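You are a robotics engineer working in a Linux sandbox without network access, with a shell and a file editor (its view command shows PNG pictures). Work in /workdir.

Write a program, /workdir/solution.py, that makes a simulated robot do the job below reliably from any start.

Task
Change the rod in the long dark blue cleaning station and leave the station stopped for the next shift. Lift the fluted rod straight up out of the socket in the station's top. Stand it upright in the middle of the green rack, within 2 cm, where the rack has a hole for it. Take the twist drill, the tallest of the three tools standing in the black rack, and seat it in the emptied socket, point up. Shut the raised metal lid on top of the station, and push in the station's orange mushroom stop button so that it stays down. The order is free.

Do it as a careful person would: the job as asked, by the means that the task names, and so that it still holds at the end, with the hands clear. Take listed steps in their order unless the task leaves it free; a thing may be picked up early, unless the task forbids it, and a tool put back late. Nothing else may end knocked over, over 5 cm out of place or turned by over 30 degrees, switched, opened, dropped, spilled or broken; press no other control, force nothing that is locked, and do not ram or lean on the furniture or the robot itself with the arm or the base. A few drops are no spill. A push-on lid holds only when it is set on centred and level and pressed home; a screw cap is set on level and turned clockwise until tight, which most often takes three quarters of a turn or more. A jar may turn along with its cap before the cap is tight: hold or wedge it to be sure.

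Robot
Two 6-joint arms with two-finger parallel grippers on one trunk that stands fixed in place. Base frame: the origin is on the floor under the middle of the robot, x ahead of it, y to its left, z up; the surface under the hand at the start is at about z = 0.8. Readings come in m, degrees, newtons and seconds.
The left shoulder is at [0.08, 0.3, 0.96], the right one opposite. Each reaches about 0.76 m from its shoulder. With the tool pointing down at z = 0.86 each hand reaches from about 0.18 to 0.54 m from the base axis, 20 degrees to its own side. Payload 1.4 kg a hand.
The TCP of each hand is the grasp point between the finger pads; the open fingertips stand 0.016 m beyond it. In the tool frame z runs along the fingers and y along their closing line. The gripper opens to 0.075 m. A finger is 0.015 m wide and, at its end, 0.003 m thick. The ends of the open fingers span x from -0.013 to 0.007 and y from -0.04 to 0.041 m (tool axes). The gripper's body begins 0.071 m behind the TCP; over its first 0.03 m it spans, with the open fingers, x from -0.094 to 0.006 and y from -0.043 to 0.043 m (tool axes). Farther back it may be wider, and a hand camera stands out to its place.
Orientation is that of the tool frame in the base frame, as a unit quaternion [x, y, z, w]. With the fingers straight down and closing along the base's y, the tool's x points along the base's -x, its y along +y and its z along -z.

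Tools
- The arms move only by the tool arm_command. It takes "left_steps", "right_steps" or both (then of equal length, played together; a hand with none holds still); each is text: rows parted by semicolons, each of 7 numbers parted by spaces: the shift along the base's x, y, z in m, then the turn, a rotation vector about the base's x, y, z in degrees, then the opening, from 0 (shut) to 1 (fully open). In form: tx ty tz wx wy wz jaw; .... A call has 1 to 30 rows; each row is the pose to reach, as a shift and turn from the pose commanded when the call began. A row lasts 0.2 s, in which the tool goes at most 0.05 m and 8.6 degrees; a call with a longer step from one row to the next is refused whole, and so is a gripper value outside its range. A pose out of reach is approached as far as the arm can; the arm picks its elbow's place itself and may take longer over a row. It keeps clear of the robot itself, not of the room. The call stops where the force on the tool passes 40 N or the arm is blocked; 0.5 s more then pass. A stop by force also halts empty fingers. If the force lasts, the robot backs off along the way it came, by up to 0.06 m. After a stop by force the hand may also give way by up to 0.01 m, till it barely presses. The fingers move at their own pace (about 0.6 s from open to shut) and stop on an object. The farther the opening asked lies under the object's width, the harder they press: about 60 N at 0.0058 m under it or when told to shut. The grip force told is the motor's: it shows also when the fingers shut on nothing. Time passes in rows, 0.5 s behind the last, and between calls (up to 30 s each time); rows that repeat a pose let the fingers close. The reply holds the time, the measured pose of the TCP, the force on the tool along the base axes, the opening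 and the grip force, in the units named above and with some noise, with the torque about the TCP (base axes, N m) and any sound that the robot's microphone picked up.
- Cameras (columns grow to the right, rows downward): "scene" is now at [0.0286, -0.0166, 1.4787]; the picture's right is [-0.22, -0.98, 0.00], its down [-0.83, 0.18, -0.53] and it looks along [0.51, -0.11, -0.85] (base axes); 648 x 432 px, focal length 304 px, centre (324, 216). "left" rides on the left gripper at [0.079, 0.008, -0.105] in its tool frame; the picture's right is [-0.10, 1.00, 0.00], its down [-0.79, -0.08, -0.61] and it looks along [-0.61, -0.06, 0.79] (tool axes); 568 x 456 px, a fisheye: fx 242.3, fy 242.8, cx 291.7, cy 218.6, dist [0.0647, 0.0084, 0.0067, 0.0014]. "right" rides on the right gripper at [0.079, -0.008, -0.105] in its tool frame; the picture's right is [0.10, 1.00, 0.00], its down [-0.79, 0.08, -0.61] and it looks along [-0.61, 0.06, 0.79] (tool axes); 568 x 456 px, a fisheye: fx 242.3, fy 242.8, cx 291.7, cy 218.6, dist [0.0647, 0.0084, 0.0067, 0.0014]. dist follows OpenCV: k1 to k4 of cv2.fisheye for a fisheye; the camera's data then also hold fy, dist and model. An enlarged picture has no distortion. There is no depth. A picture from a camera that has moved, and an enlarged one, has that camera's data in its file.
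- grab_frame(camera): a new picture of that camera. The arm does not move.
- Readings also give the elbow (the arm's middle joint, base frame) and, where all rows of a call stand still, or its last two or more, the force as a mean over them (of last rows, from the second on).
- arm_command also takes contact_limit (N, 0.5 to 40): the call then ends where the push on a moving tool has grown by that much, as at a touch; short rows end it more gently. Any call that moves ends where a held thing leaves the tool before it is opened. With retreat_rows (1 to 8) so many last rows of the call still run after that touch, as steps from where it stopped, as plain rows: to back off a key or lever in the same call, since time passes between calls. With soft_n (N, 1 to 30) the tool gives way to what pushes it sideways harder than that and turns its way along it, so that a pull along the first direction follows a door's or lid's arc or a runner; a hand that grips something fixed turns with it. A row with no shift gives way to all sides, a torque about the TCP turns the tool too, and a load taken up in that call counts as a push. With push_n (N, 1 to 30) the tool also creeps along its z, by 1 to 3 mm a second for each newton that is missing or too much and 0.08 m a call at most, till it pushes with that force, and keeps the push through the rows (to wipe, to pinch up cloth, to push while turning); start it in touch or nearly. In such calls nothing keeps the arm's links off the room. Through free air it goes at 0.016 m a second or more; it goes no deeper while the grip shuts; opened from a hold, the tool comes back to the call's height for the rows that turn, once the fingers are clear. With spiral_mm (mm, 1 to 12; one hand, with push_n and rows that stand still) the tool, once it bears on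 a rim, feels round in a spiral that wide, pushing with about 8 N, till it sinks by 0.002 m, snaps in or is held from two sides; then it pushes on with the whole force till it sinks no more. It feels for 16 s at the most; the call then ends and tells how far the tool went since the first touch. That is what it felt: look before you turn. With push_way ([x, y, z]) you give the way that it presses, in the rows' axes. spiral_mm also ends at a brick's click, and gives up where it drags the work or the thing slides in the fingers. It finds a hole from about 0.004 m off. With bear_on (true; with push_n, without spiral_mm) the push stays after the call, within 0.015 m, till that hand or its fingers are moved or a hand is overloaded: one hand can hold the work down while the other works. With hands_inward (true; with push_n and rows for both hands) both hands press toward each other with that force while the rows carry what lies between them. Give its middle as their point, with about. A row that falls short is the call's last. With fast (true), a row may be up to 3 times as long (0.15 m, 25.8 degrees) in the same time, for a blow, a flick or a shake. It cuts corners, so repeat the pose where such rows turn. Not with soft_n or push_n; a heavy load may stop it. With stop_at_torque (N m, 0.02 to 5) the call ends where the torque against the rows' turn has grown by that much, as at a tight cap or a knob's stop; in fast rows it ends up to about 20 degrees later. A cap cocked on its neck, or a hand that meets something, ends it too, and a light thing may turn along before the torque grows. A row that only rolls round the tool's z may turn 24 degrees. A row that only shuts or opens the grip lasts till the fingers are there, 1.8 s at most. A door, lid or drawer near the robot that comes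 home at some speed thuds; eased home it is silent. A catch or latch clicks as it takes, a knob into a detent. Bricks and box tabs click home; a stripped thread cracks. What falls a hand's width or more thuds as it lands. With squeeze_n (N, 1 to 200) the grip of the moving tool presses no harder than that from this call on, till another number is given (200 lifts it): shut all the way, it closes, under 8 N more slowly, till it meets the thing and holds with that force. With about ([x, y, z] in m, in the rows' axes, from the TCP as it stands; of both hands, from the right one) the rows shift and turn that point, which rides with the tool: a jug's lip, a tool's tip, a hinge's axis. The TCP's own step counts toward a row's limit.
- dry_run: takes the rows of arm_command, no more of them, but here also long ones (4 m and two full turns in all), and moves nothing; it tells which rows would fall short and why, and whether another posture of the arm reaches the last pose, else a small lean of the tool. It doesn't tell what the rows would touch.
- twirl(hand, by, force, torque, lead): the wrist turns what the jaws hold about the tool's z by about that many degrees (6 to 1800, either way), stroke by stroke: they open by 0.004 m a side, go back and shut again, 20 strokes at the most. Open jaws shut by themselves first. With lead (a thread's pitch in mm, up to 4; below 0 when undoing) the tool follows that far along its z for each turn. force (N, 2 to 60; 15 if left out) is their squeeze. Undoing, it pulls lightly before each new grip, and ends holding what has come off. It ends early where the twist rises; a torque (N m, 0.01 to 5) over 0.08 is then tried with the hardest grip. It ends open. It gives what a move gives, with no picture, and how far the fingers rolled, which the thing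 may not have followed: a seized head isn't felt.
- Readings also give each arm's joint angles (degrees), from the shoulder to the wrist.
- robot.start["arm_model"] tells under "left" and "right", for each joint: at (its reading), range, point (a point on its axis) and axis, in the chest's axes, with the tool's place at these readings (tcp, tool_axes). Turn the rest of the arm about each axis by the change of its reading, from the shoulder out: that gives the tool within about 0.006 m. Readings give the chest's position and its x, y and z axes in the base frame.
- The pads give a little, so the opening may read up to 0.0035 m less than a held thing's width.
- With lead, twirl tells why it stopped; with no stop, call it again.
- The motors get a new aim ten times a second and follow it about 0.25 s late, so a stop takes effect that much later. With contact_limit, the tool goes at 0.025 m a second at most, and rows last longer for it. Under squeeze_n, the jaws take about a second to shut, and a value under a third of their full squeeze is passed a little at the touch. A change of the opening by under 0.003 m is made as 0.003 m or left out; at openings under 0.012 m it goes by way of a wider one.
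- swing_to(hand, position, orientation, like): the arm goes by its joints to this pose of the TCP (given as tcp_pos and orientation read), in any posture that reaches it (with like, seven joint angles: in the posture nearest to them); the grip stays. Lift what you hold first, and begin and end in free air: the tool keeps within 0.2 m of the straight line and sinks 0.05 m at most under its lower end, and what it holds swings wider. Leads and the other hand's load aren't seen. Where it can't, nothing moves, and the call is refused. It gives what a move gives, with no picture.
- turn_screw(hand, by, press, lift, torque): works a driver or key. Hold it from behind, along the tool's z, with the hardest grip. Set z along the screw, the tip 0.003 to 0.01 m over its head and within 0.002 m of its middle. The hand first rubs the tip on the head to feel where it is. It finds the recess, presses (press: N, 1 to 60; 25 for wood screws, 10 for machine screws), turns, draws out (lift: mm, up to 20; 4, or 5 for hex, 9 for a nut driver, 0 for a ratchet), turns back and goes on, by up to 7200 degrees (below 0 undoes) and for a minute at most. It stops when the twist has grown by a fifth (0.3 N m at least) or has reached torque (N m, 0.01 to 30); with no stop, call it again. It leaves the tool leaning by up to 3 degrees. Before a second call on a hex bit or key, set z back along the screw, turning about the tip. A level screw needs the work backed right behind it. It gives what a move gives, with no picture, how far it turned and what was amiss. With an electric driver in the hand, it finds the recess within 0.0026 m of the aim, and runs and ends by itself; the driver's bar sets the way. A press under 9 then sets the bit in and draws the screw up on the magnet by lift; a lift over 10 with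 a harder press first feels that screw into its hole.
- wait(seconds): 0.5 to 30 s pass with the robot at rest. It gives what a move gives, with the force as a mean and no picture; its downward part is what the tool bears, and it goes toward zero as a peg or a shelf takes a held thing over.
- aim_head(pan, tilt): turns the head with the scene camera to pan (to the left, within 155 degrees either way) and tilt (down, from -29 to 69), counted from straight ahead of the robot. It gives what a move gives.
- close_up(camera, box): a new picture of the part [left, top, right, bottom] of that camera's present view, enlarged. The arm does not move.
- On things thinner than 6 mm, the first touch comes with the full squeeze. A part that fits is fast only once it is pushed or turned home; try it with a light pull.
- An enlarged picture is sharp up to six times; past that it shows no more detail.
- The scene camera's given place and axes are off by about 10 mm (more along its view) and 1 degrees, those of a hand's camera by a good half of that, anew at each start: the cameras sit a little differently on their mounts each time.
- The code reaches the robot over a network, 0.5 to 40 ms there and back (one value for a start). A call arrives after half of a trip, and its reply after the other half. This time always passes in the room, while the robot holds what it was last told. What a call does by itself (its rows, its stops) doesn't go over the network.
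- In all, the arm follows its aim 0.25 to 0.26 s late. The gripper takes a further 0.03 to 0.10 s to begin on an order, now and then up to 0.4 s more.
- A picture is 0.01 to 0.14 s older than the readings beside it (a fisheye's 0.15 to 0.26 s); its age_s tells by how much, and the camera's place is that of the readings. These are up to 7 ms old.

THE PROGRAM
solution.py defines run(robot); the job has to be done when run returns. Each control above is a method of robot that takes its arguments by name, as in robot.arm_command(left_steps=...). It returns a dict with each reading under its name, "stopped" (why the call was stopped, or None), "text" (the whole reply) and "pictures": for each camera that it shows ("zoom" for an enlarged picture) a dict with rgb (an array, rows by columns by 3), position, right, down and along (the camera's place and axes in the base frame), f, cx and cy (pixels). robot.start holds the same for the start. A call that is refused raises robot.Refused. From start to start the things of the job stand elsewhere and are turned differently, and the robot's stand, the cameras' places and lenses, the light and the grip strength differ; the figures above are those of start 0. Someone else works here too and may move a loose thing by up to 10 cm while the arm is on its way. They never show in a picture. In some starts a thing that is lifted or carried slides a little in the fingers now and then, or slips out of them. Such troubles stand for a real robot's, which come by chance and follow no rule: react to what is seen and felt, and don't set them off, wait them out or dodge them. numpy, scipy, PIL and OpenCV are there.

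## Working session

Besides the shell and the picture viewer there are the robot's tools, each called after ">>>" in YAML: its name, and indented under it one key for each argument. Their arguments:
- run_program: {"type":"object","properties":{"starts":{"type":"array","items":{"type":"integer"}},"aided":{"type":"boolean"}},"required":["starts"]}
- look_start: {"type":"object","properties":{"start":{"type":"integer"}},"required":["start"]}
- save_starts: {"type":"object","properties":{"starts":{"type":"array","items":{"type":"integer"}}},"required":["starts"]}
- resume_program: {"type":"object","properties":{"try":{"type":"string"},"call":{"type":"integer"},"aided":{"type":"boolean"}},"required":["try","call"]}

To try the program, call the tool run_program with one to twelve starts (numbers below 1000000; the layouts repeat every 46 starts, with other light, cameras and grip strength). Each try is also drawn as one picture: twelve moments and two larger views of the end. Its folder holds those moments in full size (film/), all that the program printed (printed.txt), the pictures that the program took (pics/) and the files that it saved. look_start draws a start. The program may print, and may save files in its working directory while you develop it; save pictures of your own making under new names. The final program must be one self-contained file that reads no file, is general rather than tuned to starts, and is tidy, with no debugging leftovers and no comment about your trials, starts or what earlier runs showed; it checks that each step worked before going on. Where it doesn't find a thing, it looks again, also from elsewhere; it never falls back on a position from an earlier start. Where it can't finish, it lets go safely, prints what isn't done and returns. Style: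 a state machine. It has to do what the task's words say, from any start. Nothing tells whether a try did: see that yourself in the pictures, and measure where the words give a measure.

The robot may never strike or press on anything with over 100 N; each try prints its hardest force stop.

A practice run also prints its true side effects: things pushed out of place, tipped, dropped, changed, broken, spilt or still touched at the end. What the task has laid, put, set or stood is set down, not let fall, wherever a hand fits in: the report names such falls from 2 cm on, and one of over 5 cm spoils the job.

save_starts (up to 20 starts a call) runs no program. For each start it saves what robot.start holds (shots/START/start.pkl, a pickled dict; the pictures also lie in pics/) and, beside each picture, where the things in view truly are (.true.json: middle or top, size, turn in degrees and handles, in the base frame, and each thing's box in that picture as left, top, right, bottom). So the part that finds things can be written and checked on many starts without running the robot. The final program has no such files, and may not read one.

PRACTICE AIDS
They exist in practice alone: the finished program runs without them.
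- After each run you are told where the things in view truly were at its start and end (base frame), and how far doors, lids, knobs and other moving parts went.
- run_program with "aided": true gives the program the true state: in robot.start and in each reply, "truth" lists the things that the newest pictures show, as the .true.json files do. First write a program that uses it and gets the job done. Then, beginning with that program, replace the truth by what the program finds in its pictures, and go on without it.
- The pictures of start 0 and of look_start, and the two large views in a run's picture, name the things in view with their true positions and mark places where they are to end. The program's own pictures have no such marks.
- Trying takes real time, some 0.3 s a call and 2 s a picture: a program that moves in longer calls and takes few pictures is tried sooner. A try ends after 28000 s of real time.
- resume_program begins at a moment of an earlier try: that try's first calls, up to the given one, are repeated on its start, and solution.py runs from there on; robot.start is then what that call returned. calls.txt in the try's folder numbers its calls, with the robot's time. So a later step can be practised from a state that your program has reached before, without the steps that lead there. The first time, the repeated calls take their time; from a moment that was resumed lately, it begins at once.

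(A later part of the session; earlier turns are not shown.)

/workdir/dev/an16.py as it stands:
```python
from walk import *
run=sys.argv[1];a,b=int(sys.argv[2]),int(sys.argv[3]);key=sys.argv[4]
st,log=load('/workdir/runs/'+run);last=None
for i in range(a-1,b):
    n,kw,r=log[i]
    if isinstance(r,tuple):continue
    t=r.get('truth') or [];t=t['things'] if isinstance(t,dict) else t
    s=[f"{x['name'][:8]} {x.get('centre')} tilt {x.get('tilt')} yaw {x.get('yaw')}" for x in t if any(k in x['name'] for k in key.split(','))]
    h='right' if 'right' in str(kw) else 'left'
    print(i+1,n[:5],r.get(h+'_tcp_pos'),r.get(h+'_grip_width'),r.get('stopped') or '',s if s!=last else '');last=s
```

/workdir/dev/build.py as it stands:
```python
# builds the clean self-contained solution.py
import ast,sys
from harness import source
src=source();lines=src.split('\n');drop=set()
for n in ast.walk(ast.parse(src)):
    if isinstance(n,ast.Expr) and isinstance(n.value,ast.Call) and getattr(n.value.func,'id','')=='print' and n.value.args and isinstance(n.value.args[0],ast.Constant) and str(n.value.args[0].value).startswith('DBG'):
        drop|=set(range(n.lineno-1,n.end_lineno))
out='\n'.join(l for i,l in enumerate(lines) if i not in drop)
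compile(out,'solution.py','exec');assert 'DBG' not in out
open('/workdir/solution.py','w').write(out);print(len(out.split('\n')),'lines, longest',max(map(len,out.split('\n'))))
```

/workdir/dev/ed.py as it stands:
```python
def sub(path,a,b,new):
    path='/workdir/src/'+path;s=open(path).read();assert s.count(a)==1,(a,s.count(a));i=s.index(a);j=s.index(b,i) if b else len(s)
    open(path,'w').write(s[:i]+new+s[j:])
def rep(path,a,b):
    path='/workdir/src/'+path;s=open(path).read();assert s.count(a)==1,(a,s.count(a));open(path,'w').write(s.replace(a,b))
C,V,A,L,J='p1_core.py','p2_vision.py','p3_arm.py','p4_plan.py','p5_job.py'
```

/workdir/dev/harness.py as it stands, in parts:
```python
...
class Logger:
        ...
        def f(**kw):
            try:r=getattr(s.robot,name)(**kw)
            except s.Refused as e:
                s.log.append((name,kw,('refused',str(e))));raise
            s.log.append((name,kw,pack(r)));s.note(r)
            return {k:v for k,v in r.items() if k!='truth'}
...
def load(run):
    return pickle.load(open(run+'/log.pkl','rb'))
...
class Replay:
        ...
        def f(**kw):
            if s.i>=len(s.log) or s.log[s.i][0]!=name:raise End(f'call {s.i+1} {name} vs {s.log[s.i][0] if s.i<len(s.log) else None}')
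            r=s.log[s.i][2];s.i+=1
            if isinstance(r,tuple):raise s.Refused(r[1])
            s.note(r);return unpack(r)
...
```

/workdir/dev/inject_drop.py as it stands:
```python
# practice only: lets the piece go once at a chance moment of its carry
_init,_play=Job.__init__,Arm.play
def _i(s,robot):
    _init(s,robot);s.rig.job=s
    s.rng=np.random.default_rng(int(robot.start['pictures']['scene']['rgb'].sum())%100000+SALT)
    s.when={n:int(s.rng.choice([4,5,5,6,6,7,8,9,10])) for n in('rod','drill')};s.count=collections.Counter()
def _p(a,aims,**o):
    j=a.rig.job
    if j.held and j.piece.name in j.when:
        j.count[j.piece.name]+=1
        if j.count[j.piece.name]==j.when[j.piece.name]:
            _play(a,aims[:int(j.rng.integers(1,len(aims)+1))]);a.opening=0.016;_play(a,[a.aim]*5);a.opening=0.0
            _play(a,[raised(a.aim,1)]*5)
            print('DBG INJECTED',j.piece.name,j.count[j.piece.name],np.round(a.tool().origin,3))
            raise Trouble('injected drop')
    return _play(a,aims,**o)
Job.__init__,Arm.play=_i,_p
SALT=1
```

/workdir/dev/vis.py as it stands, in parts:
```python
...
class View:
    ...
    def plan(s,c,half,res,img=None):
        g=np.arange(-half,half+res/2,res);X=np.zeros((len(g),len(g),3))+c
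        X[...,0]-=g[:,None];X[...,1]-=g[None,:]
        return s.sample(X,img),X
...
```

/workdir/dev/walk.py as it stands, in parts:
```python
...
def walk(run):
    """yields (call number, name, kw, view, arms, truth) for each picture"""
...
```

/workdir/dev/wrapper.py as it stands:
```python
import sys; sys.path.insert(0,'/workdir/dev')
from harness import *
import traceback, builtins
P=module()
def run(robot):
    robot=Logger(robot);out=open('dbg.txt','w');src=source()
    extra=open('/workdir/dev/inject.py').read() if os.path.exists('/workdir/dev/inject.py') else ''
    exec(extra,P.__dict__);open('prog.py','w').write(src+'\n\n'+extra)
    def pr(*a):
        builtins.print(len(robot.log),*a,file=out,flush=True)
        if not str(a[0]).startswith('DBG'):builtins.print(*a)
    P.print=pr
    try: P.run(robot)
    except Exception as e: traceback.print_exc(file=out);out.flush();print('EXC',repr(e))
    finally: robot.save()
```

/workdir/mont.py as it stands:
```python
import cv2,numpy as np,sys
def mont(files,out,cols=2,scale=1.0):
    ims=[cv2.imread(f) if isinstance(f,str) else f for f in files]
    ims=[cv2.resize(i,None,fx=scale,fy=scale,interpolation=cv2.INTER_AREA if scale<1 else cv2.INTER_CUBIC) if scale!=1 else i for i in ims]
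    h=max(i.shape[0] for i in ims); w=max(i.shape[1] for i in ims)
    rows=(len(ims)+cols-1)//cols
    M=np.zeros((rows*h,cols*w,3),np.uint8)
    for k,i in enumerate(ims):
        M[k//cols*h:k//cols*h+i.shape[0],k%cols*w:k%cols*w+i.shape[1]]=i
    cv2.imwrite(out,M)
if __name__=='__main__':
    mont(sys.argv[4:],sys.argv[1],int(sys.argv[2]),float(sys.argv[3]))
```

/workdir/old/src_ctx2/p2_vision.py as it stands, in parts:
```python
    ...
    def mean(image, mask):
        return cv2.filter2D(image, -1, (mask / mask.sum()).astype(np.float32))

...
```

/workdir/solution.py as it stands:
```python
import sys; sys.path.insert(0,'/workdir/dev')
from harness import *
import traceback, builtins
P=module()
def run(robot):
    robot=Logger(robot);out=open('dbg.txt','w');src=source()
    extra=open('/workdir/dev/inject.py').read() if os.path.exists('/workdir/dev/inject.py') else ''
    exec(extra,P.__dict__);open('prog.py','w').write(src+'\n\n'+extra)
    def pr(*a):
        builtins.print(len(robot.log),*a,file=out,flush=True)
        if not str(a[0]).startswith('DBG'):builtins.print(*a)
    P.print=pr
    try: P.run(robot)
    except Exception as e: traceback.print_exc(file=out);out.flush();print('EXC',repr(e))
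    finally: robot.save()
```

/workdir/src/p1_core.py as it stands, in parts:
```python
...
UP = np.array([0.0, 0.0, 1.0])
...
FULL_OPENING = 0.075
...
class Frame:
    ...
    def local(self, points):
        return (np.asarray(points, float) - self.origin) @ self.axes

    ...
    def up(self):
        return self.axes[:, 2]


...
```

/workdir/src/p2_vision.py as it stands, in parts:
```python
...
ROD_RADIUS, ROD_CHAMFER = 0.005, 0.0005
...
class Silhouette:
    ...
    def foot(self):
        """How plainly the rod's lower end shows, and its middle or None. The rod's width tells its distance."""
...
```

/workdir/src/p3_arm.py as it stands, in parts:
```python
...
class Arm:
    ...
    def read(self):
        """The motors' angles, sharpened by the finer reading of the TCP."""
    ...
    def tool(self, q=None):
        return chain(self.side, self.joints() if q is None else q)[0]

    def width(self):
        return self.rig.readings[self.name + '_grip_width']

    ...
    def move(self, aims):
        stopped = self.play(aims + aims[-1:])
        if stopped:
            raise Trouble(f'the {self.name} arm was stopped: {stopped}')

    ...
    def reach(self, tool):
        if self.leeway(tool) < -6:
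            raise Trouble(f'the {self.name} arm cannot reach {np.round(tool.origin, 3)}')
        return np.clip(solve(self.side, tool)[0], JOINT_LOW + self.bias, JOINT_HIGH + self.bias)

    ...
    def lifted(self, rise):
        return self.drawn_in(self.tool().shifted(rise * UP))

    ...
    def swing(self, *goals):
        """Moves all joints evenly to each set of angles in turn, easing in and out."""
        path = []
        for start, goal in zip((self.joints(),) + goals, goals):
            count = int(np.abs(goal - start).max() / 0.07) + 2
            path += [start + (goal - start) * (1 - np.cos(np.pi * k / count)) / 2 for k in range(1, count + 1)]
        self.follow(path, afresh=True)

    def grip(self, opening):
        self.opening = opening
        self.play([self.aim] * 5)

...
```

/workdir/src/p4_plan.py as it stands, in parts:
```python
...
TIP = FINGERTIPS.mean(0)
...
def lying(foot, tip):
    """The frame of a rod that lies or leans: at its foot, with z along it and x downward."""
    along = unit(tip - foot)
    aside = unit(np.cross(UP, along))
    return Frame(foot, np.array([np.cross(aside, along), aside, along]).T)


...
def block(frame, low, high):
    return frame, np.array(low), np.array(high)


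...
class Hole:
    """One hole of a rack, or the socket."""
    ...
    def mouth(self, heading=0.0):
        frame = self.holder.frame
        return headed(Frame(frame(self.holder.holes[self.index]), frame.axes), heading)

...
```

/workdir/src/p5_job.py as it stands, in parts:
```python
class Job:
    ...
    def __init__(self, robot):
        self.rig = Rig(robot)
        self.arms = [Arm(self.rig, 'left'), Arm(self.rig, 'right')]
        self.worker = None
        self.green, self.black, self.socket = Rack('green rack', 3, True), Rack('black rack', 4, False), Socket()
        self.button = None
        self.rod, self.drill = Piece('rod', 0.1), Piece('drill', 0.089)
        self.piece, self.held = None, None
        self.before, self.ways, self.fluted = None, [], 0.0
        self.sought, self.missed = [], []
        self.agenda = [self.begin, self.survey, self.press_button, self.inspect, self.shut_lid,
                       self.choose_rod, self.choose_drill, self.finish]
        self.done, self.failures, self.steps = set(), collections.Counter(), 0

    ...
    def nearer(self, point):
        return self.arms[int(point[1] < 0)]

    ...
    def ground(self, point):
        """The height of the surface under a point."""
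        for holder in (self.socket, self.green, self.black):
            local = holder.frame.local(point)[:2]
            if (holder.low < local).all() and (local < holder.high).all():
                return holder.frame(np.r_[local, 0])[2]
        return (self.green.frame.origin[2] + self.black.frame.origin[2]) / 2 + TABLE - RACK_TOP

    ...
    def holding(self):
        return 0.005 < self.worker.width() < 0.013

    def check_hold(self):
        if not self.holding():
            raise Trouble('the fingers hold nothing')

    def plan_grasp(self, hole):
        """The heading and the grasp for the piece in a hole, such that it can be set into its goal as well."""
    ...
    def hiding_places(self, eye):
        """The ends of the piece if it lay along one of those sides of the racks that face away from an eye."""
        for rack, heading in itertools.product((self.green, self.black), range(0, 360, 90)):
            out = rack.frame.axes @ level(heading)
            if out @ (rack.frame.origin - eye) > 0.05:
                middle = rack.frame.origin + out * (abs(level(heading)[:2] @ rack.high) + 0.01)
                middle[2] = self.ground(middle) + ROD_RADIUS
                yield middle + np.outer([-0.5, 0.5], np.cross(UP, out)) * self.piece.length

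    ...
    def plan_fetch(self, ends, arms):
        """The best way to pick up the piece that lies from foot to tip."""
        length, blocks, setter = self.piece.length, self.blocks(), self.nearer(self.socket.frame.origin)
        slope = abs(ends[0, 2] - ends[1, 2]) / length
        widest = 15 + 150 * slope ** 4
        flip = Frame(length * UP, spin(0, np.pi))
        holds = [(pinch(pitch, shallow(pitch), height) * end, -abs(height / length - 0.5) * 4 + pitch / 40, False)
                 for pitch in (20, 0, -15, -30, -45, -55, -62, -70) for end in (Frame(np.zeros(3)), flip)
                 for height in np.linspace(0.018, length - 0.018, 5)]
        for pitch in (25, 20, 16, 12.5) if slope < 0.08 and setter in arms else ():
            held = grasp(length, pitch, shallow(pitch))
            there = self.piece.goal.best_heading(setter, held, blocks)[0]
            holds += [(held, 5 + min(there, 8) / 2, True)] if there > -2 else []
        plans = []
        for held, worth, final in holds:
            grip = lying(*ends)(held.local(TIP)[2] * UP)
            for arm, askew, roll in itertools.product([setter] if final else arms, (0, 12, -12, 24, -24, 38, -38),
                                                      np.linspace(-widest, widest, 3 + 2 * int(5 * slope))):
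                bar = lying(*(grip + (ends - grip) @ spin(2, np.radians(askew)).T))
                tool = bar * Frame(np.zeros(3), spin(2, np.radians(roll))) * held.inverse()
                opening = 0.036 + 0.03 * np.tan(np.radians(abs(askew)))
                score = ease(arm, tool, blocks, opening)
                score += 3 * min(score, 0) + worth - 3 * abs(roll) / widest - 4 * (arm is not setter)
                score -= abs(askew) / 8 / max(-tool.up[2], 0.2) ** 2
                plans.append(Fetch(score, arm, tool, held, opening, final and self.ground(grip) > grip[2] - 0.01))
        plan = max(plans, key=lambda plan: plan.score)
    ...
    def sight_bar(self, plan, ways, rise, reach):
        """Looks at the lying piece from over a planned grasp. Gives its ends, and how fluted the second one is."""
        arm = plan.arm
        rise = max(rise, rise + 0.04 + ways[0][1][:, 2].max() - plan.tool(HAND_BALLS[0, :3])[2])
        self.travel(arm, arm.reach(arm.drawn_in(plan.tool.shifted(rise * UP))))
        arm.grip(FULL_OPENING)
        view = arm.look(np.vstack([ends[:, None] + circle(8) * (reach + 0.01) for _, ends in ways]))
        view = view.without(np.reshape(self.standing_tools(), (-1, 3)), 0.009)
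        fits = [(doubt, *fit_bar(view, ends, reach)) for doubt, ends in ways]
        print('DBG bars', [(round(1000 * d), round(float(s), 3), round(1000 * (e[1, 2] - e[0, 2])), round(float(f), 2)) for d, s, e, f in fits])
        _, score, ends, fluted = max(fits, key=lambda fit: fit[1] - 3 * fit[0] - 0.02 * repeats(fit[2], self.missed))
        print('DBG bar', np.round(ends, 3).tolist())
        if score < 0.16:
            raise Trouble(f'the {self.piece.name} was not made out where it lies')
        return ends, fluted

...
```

View /workdir/runs/040_start33/film.png

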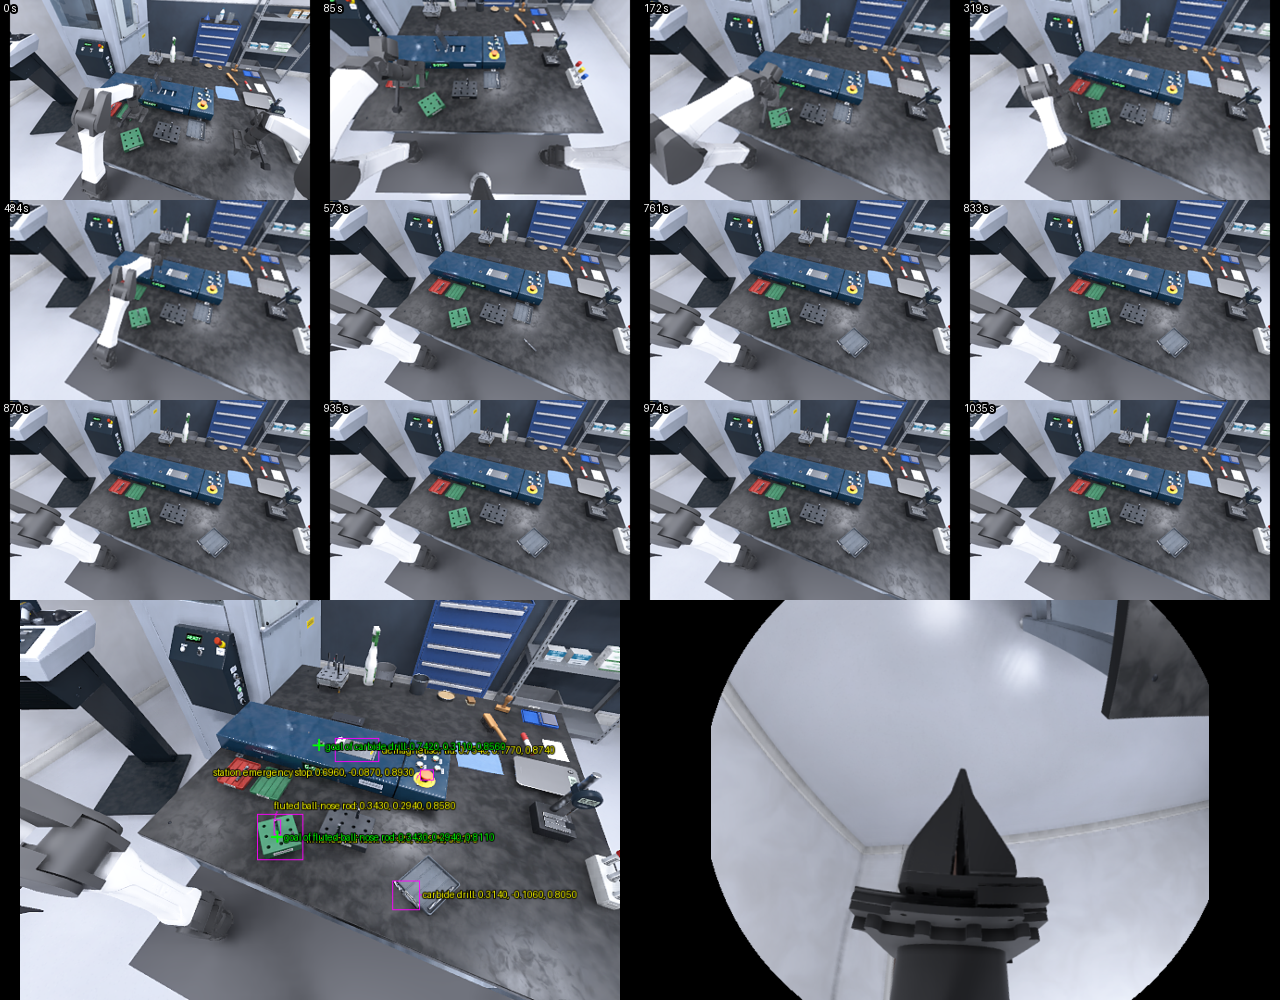

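```bash
cd /workdir/dev; awk '$1>=384 && $1<=470' ../runs/040_start33/dbg.txt | grep -vE "DBG (holes|foot|round|stands)" | cut -c1-200 | head -50; python3 an16.py 040_start33 384 440 "grey,drill" | cut -c1-220 | awk '/tilt|stopped/'
```

```text
384 DBG ways 0.288 1.97 0 [(4, [[0.316, -0.177, 0.806], [0.362, -0.1, 0.806]]), (7, [[0.317, -0.175, 0.806], [0.346, -0.096, 0.837]])]
384 DBG state fetch_piece
384 DBG fetch 19.0 left True [ 0.35  -0.12   0.818] [54.  0. 39.] [-0.91  0.   -0.42] 0.036 [ -43.   54.   71.   49.   24. -103.]
389 DBG bars [(4, 0.36, 0, 1.15), (7, 0.331, 31, 1.29), (7, 0.292, -30, 0.69), (8, 0.344, -21, 0.99), (9, 0.348, 21, 1.17), (10, 0.354, -11, 1.11)]
389 DBG bar [[0.317, -0.185, 0.806], [0.361, -0.108, 0.806]]
389 DBG fetch 19.0 left True [ 0.35  -0.128  0.818] [54.  0. 39.] [-0.91  0.   -0.42] 0.036 [ -44.   54.   71.   49.   24. -106.]
392 DBG bars [(0, 0.34, 0, 0.95)]
392 DBG bar [[0.315, -0.187, 0.806], [0.359, -0.109, 0.806]]
392 DBG fetch 18.9 left True [ 0.347 -0.129  0.818] [54.  0. 39.] [-0.91  0.   -0.42] 0.036 [ -44.   54.   71.   48.   24. -106.]
396 DBG touch [ 0.8 -1.6  0. ]
397 DBG touch [ 0.3 -1.3 -0.7]
398 DBG touch [ 0.4 -1.2 -1. ]
400 DBG pinch 0.0088 [ 1.5 -1.7 -1.2]
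402 DBG state set_piece
403 set_piece: the left arm was stopped: stopped in row 10 (left hand): the held thing left the tool; the commanded pose is now the measured one
403 DBG state find_piece
408 DBG state seek_piece
419 DBG new [[0.46, -0.102, 0.8], [0.453, -0.015, 0.8]] 6 False
420 DBG ways 0.236 1.43 0 [(4, [[0.463, -0.099, 0.806], [0.456, -0.01, 0.806]]), (7, [[0.437, -0.089, 0.848], [0.456, -0.012, 0.806]])]
420 DBG new [[0.605, -0.026, 0.8], [0.611, -0.076, 0.8]] 6 False
421 DBG ways 0.192 -0.43 0 [(7, [[0.565, -0.018, 0.858], [0.615, -0.071, 0.806]]), (9, [[0.609, -0.022, 0.806], [0.561, -0.062, 0.87]])]
421 DBG state fetch_piece
421 DBG fetch 9.2 left False [ 0.459 -0.048  0.818] [-39.   0.  37.] [ 0.87 -0.   -0.5 ] 0.036 [-37.  52.  67.  39.  22.  44.]
426 DBG bars [(4, 0.21, 0, 0.93), (7, 0.155, -42, -0.44), (8, 0.204, 10, 1.56), (8, 0.193, 17, 1.2), (9, 0.157, -32, -0.73), (11, 0.167, -22, 0.87)]
426 DBG bar [[0.464, -0.111, 0.806], [0.452, -0.022, 0.806]]
426 DBG fetch 11.4 left True [ 0.459 -0.045  0.818] [58.  0. 35.] [-0.94  0.   -0.34] 0.049 [ -30.   59.   60.   57.   19. -105.]
430 DBG bars [(0, 0.236, 0, 0.58)]
430 DBG bar [[0.464, -0.103, 0.806], [0.451, -0.015, 0.806]]
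430 DBG fetch 9.2 left False [ 0.456 -0.052  0.818] [-39.   0.  37.] [ 0.87 -0.   -0.5 ] 0.036 [-38.  51.  69.  36.  20.  39.]
435 DBG touch [ 4.9 -4.6  2.3]
436 DBG touch [ 5.  -5.3  1. ]
437 DBG touch [ 5.2 -5.2  0.6]
439 DBG pinch 0.0112 [ 8.1 -7.9  1.5]
441 DBG state lay_piece
441 DBG lay 28.0 [[0.286, -0.153, 0.806], [0.331, -0.076, 0.806]] [-53.  45.  79.  43.  27.  64.]
450 DBG state seek_piece
462 DBG new [[0.291, -0.109, 0.8], [0.412, -0.227, 0.8]] 6 False
463 DBG ways 0.074 -0.52 0 [(57, [[0.308, -0.123, 0.82], [0.358, -0.18, 0.866]]), (57, [[0.307, -0.122, 0.822], [0.353, -0.176, 0.875]])]
463 DBG new [[0.583, -0.029, 0.8], [0.583, -0.125, 0.8]] 6 False
464 DBG ways 0.112 -0.1 0 [(4, [[0.587, -0.029, 0.806], [0.587, -0.118, 0.806]]), (9, [[0.587, -0.028, 0.806], [0.579, -0.116, 0.816]])]
464 DBG new [[0.689, -0.036, 0.8], [0.688, -0.094, 0.8]] 0 False
464 DBG state fetch_piece
464 DBG fetch 2.7 left True [ 0.584 -0.052  0.818] [54.  0. 39.] [-0.91  0.   -0.42] 0.036 [ -26.   69.   45.   42.   16. -117.]
470 DBG bars [(4, 0.047, 0, 0.94), (9, 0.04, 8, 1.4), (9, 0.043, 18, 1.61), (12, 0.039, 27, 1.82), (12, 0.043, -10, 0.95), (16, 0.039, -17, 1.74)]
470 DBG bar [[0.616, -0.028, 0.806], [0.616, -0.117, 0.806]]
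470 fetch_piece: the drill was not made out where it lies
470 DBG state seek_piece
384 close None None  ['carbide  [0.342, -0.141, 0.805] tilt 90 yaw -30.0']
385 arm_c [0.3109, 0.1702, 1.0242] 0.0299  ['carbide  [0.342, -0.141, 0.805] tilt 90 yaw -30.0', 'grey rod [0.535, -0.07, 0.808] tilt 0 yaw 0.0']
399 arm_c [0.3508, -0.1303, 0.82] 0.0099  ['carbide  [0.344, -0.143, 0.805] tilt 90 yaw 150.0', 'grey rod [0.535, -0.07, 0.808] tilt 0 yaw 0.0']
401 arm_c [0.3484, -0.1273, 0.8305] 0.0088  ['carbide  [0.34, -0.139, 0.813] tilt 90 yaw 145.0', 'grey rod [0.535, -0.07, 0.808] tilt 0 yaw 0.0']
402 arm_c [0.3492, -0.1286, 0.8936] 0.0088  ['carbide  [0.341, -0.142, 0.876] tilt 90 yaw 146.0', 'grey rod [0.535, -0.07, 0.808] tilt 0 yaw 0.0']
403 arm_c [0.4437, -0.0607, 0.9174] 0.0 stopped in row 10 (left hand): the held thing left the tool; the commanded pose is now the measured one ['carbide  [0.458, -0.053, 0.805] tilt 90 yaw 7.0', 'grey rod [0.537, -0.069
405 arm_c [0.6338, 0.3374, 1.0143] 0.0  ['carbide  [0.458, -0.053, 0.805] tilt 90 yaw 7.0']
422 arm_c [0.3163, 0.1818, 1.0242] 0.0  ['carbide  [0.458, -0.053, 0.805] tilt 90 yaw 7.0', 'grey rod [0.537, -0.069, 0.808] tilt 0 yaw -2.0']
435 arm_c [0.4632, -0.0551, 0.8247] 0.0359  ['carbide  [0.458, -0.053, 0.805] tilt 90 yaw 7.0', 'grey rod [0.54, -0.072, 0.808] tilt 0 yaw -2.0']
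438 arm_c [0.4667, -0.0575, 0.8231] 0.019  ['carbide  [0.466, -0.054, 0.805] tilt 90 yaw 179.0', 'grey rod [0.538, -0.073, 0.808] tilt 0 yaw -1.0']
439 arm_c [0.4664, -0.0584, 0.8239] 0.0112  ['carbide  [0.468, -0.054, 0.805] tilt 90 yaw -173.0', 'grey rod [0.542, -0.065, 0.813] tilt 4 yaw 7.0']
440 arm_c [0.461, -0.0548, 0.8287] 0.0112  ['carbide  [0.461, -0.049, 0.807] tilt 89 yaw -175.0', 'grey rod [0.535, -0.06, 0.813] tilt 3 yaw 7.0']
```

```bash
cd /workdir/runs; echo pinch widths; grep -h "DBG pinch" 0[2-4]*/dbg.txt | awk '{print $4}' | sort -n | uniq -c | awk '{printf "%s:%s ",$2,$1}'; echo; echo held widths; grep -h "DBG held" 03[3-9]*/dbg.txt 04*/dbg.txt | awk '{print $4}' | sort -n | uniq -c | awk '{printf "%s:%s ",$2,$1}'; echo
cat > ../dev/an31.py <<'E'
import glob,re,ast
from walk import *
rows=[]
for d in sorted(glob.glob('/workdir/runs/03[1-9]*')+glob.glob('/workdir/runs/04*')):
    if not os.path.exists(d+'/dbg.txt'):continue
    L=open(d+'/dbg.txt').read().splitlines()
    if not any('DBG bars' in l for l in L) or not os.path.exists(d+'/log.pkl'):continue
    st,log=load(d)
    for a,b in zip(L,L[1:]):
        if 'DBG bars' in a and 'DBG bar ' in b:
            n=int(a.split()[0]);fits=ast.literal_eval(a.split('DBG bars ')[1]);ends=np.array(ast.literal_eval(b.split('DBG bar ')[1]))
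            sc=max(fits,key=lambda f:f[1]-0.003*f[0])[1]
            r=log[n-1][2];t=r.get('truth') or [];t=t['things'] if isinstance(t,dict) else t
            ds=[np.linalg.norm(np.array(x['centre'])-ends.mean(0)) for x in t if ('fluted' in x['name'] or 'drill' in x['name']) and x.get('tilt',0)>10]
            rows.append((sc,min(ds,default=9),d[-12:],n))
tp=sorted(r[0] for r in rows if r[1]<0.03);fp=sorted(r[0] for r in rows if r[1]>=0.03)
print(len(tp),'true',tp[:25]);print(len(fp),'false',fp[-25:]);print([r for r in rows if r[1]>=0.03 and r[0]>0.15])
E
cd ../dev; python3 an31.py
```

```text
pinch widths
0.0:31 0.008:1 0.0086:3 0.0087:4 0.0088:11 0.0089:10 0.009:19 0.0091:8 0.0092:3 0.0093:1 0.0094:2 0.0112:1 0.0272:1 0.0358:1 0.0359:19 0.0426:1 0.0429:1 0.0499:1 0.0504:1 
held widths
0.0067:1 0.0079:2 0.008:2 0.0081:5 0.0082:7 0.0083:25 0.0084:25 0.0085:19 0.0086:21 0.0087:3 0.0088:5 0.0089:10 0.009:14 0.0091:4 0.0093:1 Traceback (most recent call last):
  File "/workdir/dev/an31.py", line 11, in <module>
    n=int(a.split()[0]);fits=ast.literal_eval(a.split('DBG bars ')[1]);ends=np.array(ast.literal_eval(b.split('DBG bar ')[1]))
                             ~~~~~~~~~~~~~~~~^^^^^^^^^^^^^^^^^^^^^^^^^
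    return _convert(node_or_string)
    return list(map(_convert, node.elts))
    return tuple(map(_convert, node.elts))
    return _convert_signed_num(node)
    return _convert_num(node)
    _raise_malformed_node(node)
    ~~~~~~~~~~~~~~~~~~~~~^^^^^^
    raise ValueError(msg + f': {node!r}')
ValueError: malformed node or string on line 1: <ast.Name object at 0x7fb0f242a3d0>
```

```bash
cd /workdir/dev; sed -i "s/fits=ast.literal_eval(a.split('DBG bars ')\[1\])/fits=eval(a.split('DBG bars ')[1],{'nan':0,'inf':9,'np':np})/" an31.py; python3 an31.py
```

```text
121 true [0.196, 0.2, 0.201, 0.203, 0.21, 0.21, 0.212, 0.219, 0.221, 0.222, 0.228, 0.235, 0.235, 0.236, 0.238, 0.24, 0.247, 0.247, 0.249, 0.254, 0.254, 0.256, 0.262, 0.265, 0.266]
137 false [0.241, 0.243, 0.244, 0.246, 0.248, 0.25, 0.252, 0.255, 0.255, 0.256, 0.257, 0.259, 0.259, 0.259, 0.261, 0.263, 0.263, 0.267, 0.27, 0.272, 0.274, 0.275, 0.278, 0.278, 0.283]
[(0.255, 9, '/032_start25', 250), (0.248, 9, '/032_start25', 270), (0.238, 9, '/032_start25', 290), (0.259, 9, '/032_start25', 310), (0.261, 9, '/032_start25', 370), (0.231, 9, '/032_start25', 373), (0.259, 9, '/032_start25', 401), (0.185, 9, '/032_start25', 404), (0.272, 9, '/032_start25', 432), (0.182, 9, '/032_start25', 435), (0.243, 9, '/032_start33', 271), (0.246, 9, '/032_start33', 274), (0.278, 9, '/032_start33', 299), (0.275, 9, '/032_start33', 302), (0.263, 9, '/032_start33', 326), (0.263, 9, '/032_start33', 329), (0.27, 9, '/032_start33', 353), (0.232, 9, '/032_start33', 356), (0.283, 9, '/032_start33', 381), (0.278, 9, '/032_start33', 384), (0.259, 9, '/032_start33', 408), (0.267, 9, '/032_start33', 411), (0.206, 9, '/032_start33', 438), (0.167, 9, '/032_start33', 441), (0.255, 9, '/032_start33', 467), (0.21, 9, '/032_start33', 470), (0.205, 9, '/032_start33',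 497), (0.16, 9, '/032_start33', 500), (0.257, 9, '/032_start33', 526), (0.25, 9, '/032_start33', 529), (0.241, 9, '/032_start33', 554), (0.274, 9, '/032_start33', 557), (0.167, np.float64(0.08730120274085579), '037_start217', 183), (0.207, np.float64(0.09035623940824455), '037_start217', 186), (0.17, np.float64(0.08730120274085579), '037_start217', 214), (0.204, np.float64(0.08963537248207318), '037_start217', 217), (0.17, np.float64(0.08730120274085579), '037_start217', 245), (0.204, np.float64(0.0901082682110804), '037_start217', 248), (0.163, np.float64(0.08754855795500005), '037_start217', 276), (0.206, np.float64(0.08987074051102503), '037_start217', 279), (0.162, np.float64(0.08754855795500005), '037_start217', 307), (0.206, np.float64(0.0901082682110804), '037_start217', 310), (0.167, np.float64(0.08754855795500005), '037_start217', 338), (0.204, np.float64(0.0901082682110804), '037_start217', 341), (0.167, np.float64(0.0870560164491806), '037_start217', 369), (0.207, np.float64(0.0901082682110804), '037_start217', 372), (0.168, np.float64(0.08754855795500005), '037_start217', 399), (0.205, np.float64(0.09035623940824455), '037_start217', 402), (0.169, np.float64(0.08730120274085579), '037_start217', 430), (0.206, np.float64(0.08963537248207318), '037_start217', 433), (0.168, np.float64(0.0870560164491806), '037_start217', 461), (0.207, np.float64(0.0901082682110804), '037_start217', 464), (0.17, np.float64(0.08730120274085579), '037_start217', 491), (0.206, np.float64(0.0901082682110804), '037_start217', 494), (0.17, np.float64(0.08754855795500005), '037_start217', 522), (0.205, np.float64(0.0901082682110804), '037_start217', 525), (0.169, np.float64(0.08754855795500005), '037_start217', 553), (0.205, np.float64(0.0901082682110804), '037_start217', 556), (0.17,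 np.float64(0.08730120274085579), '037_start217', 584), (0.208, np.float64(0.09034793854870181), '037_start217', 587), (0.17, np.float64(0.08730120274085579), '037_start217', 614), (0.204, np.float64(0.09059525373881351), '037_start217', 617), (0.169, np.float64(0.08754855795500005), '037_start217', 645), (0.207, np.float64(0.0901082682110804), '037_start217', 648), (0.186, 9, '038_start223', 153), (0.21, 9, '038_start223', 173), (0.158, 9, '038_start223', 193), (0.221, 9, '038_start223', 209), (0.18, 9, '038_start223', 212), (0.188, np.float64(0.03110466202999156), '040_start217', 116), (0.154, np.float64(0.8699804595506729), '/040_start27', 115), (0.219, np.float64(0.9635254277910885), '/040_start27', 149), (0.237, np.float64(0.9635280224259178), '/040_start27', 152), (0.244, np.float64(0.9872882051356635), '/040_start27', 185), (0.229, np.float64(0.9866232817038122), '/040_start27', 188), (0.232, np.float64(0.9477892698274232), '/040_start27', 377), (0.256, np.float64(0.9459981501038995), '/040_start27', 380), (0.186, np.float64(0.9292998708705387), '/040_start27', 411), (0.185, np.float64(0.9288943696675095), '/040_start27', 433), (0.184, np.float64(0.9292634179822209), '/040_start27', 455), (0.184, np.float64(0.9291228390261429), '/040_start27', 477), (0.186, np.float64(0.9293517902280061), '/040_start27', 499), (0.196, np.float64(0.8713291570927716), '/040_start27', 521), (0.208, np.float64(0.8698599025130426), '/040_start27', 524), (0.188, np.float64(0.9290709068741738), '/040_start27', 551), (0.196, np.float64(0.8677443459913756), '/040_start27', 584), (0.201, np.float64(0.866813849681695), '/040_start27', 587), (0.23, np.float64(0.9410889968541765), '/040_start27', 635), (0.252, np.float64(0.9410889968541765), '/040_start27', 638), (0.162, np.float64(0.9253839743587523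), '/040_start27', 671), (0.161, np.float64(0.9254246322634815), '/040_start27', 694)]
```

```bash
cd /workdir; mkdir -p old/src_ctx10; cp src/*.py old/src_ctx10/; cd dev; cat > e1.py <<'E'
from ed import *
rep(J,"        if score < 0.16:\n","        if score < 0.175:\n")
rep(J,'''"""The ends of the piece if it lay along one of those sides of the racks that face away from an eye."""''','''"""The ends of the piece if it lay along one of those sides of the racks that hide it from an eye."""''')
rep(J,"if out @ (rack.frame.origin - eye) > 0.05:","if out @ (rack.frame.origin - eye) > 0.18:")
rep(J,"""        if not self.holding():
            self.missed.append(ends)
            arm.swing(arm.reach(arm.lifted(0.02)))
""","""        if not self.holding() or arm.width() > 2 * ROD_RADIUS + 0.0004:
            self.missed.append(ends)
            self.pinched.append(plan.tool(TIP))
            arm.grip(min(arm.width() + 0.006, FULL_OPENING))
            arm.swing(arm.reach(arm.lifted(0.02)))
""")
rep(J,"""        self.sought, self.missed = [], []
        self.agenda""","""        self.sought, self.missed, self.pinched = [], [], []
        self.agenda""")
rep(J,"""        self.sought, self.missed = [], []
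        arm.swing""","""        self.sought, self.missed, self.pinched = [], [], []
        arm.swing""")
rep(J,"""            grip = lying(*ends)(held.local(TIP)[2] * UP)
""","""            grip = lying(*ends)(held.local(TIP)[2] * UP)
            worth -= 3 * sum(np.linalg.norm(grip - place) < 0.014 for place in self.pinched)
""")
rep(J,'''"""The best way to pick up the piece that lies from foot to tip."""''','''"""The best way to pick up the piece that lies from foot to tip, shunning where it was pinched in vain."""''')
E
python3 e1.py; python3 build.py; cat > lint.py <<'E'
import ast,sys,collections,re
src=open('/workdir/solution.py').read();tree=ast.parse(src)
for f in ast.walk(tree):
    if isinstance(f,ast.FunctionDef):
        st={n.id for n in ast.walk(f) if isinstance(n,ast.Name) and isinstance(n.ctx,ast.Store)}|{a.arg for a in f.args.args}
        ld={n.id for n in ast.walk(f) if isinstance(n,ast.Name) and isinstance(n.ctx,ast.Load)}
        un=st-ld-{'_','self'}
        if un:print('unused in',f.name,f.lineno,un)
words=collections.Counter(re.findall(r'[A-Za-z_]\w*',src))
for n in ast.walk(tree):
    if isinstance(n,(ast.FunctionDef,ast.ClassDef)) and words[n.name]<2:print('never used',n.name)
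for n in tree.body:
    if isinstance(n,ast.Assign):
        for t in ast.walk(n.targets[0]):
            if isinstance(t,ast.Name) and words[t.id]<2:print('const unused',t.id)
    if isinstance(n,(ast.Import,ast.ImportFrom)):
        for a in n.names:
            if words[a.asname or a.name]<2:print('import unused',a.name)
ats=collections.defaultdict(set)
for n in ast.walk(tree):
    if isinstance(n,ast.Attribute):ats[n.attr].add(type(n.ctx).__name__)
print('attrs never read',[k for k,v in ats.items() if v=={'Store'}])
print('methods never read',[n.name for c in tree.body if isinstance(c,ast.ClassDef) for n in c.body if isinstance(n,ast.FunctionDef) and n.name not in ats and not n.name.startswith('__')])
for i,l in enumerate(src.split('\n'),1):
    if len(l)>120:print(i,len(l),l.strip()[:150])
print([ (i,l.strip()) for i,l in enumerate(src.split('\n'),1) if 'print' in l or 'open(' in l])
E
python3 lint.py
```

```text
1883 lines, longest 124
never used run
never used __call__
never used __mul__
attrs never read []
methods never read []
360 121 """Rows and columns of the edges, common to most pictures, that the rows meet after so many cells of plain ground."""
400 123 left, core, right = (np.median(shade[:, np.abs(self.across - middle) < 0.003], 1) for middle in (-0.011, 0, 0.011))
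510 123 """The frame fitted to the holes in the picture, or None if they don't bear it out, or the whole of it if asked."""
522 121 patch = np.linspace(0.0085, 0.014, 8)[:, None, None] * way + np.outer(np.arange(-3, 4), np.cross(UP, way)) / 1000
914 122 self.move([above - slack * (dip != 0), above + back - slack, above + back - slack, above, (above + aim) / 2, aim])
1190 121 found += [block(Hole(holder, index).mouth(), [-ROD_RADIUS, -ROD_RADIUS, 0], [ROD_RADIUS, ROD_RADIUS, height])
1394 121 """Tells how the rod now sits in the fingers, trying how far it may have slid. Its foot may have swung so far."""
1441 124 if height < -0.0025 or (np.linalg.norm(off[:2]) < 0.001 and height < 0.01 and np.abs(foot.up[:2]).max() < 0.05):
1500 122 """The ends of the piece for each way in which it could lie or lean with them on two rays, the likeliest first."""
1580 123 """The tool's pose for laying the held piece on the bare table, such that it can then be taken by the right end."""
1581 122 arm, setter, length, blocks = self.worker, self.nearer(self.socket.frame.origin), self.piece.length, self.blocks()
[(1870, "print(f'{state.__name__}: {trouble}')"), (1882, "print(f'Not done: {left}.')")]
```

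```bash
cd /workdir/dev; cat > e2.py <<'E'
from ed import *
rep(V,'"""Rows and columns of the edges, common to most pictures, that the rows meet after so many cells of plain ground."""','"""Rows and columns of the edges, common to most pictures, that the rows meet after so many plain cells."""')
rep(V,"""        left, core, right = (np.median(shade[:, np.abs(self.across - middle) < 0.003], 1) for middle in (-0.011, 0, 0.011))
""","""        left, core, right = (np.median(shade[:, np.abs(self.across - at) < 0.003], 1) for at in (-0.011, 0, 0.011))
""")
rep(V,'''"""The frame fitted to the holes in the picture, or None if they don't bear it out, or the whole of it if asked."""''','''"""The frame fitted to the holes in the picture, or None if too few show (with whole: on any of its sides)."""''')
rep(V,"""        patch = np.linspace(0.0085, 0.014, 8)[:, None, None] * way + np.outer(np.arange(-3, 4), np.cross(UP, way)) / 1000
""","""        across = np.outer(np.arange(-3, 4), np.cross(UP, way)) / 1000
        patch = np.linspace(0.0085, 0.014, 8)[:, None, None] * way + across
""")
rep(A,"""        self.move([above - slack * (dip != 0), above + back - slack, above + back - slack, above, (above + aim) / 2, aim])
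""","""        start = above + back - slack
        self.move([above - slack * (dip != 0), start, start, above, (above + aim) / 2, aim])
""")
rep(J,"""            found += [block(Hole(holder, index).mouth(), [-ROD_RADIUS, -ROD_RADIUS, 0], [ROD_RADIUS, ROD_RADIUS, height])
                      for index, height in holder.tools.items()
                      if Hole(holder, index) != but]
""","""            found += [block(Hole(holder, index).mouth(), [-ROD_RADIUS] * 2 + [0], [ROD_RADIUS] * 2 + [height])
                      for index, height in holder.tools.items() if Hole(holder, index) != but]
""")
rep(J,'"""Tells how the rod now sits in the fingers, trying how far it may have slid. Its foot may have swung so far."""','"""Tells how the rod now sits in the fingers, if it has slid by one of these lengths and swung so far."""')
rep(J,"""            if height < -0.0025 or (np.linalg.norm(off[:2]) < 0.001 and height < 0.01 and np.abs(foot.up[:2]).max() < 0.05):
""","""            on_aim = np.linalg.norm(off[:2]) < 0.001 and np.abs(foot.up[:2]).max() < 0.05
            if height < -0.0025 or (on_aim and height < 0.01):
""")
rep(J,'"""The ends of the piece for each way in which it could lie or lean with them on two rays, the likeliest first."""','"""The ways in which the piece could lie or lean with its ends on two rays, the likeliest first."""')
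rep(J,'''"""The tool's pose for laying the held piece on the bare table, such that it can then be taken by the right end."""''','''"""The tool's pose for laying the held piece on the bare table, where it can be taken by the proper end."""''')
rep(J,"""        arm, setter, length, blocks = self.worker, self.nearer(self.socket.frame.origin), self.piece.length, self.blocks()
""","""        arm, setter = self.worker, self.nearer(self.socket.frame.origin)
        length, blocks = self.piece.length, self.blocks()
""")
E
python3 e2.py; python3 build.py; python3 lint.py; cp inject_drop.py inject.py; sed -i 's/SALT=1/SALT=3/' inject.py; cp wrapper.py ../solution.py
```

```text
1886 lines, longest 120
never used run
never used __call__
never used __mul__
attrs never read []
methods never read []
[(1873, "print(f'{state.__name__}: {trouble}')"), (1885, "print(f'Not done: {left}.')")]
```

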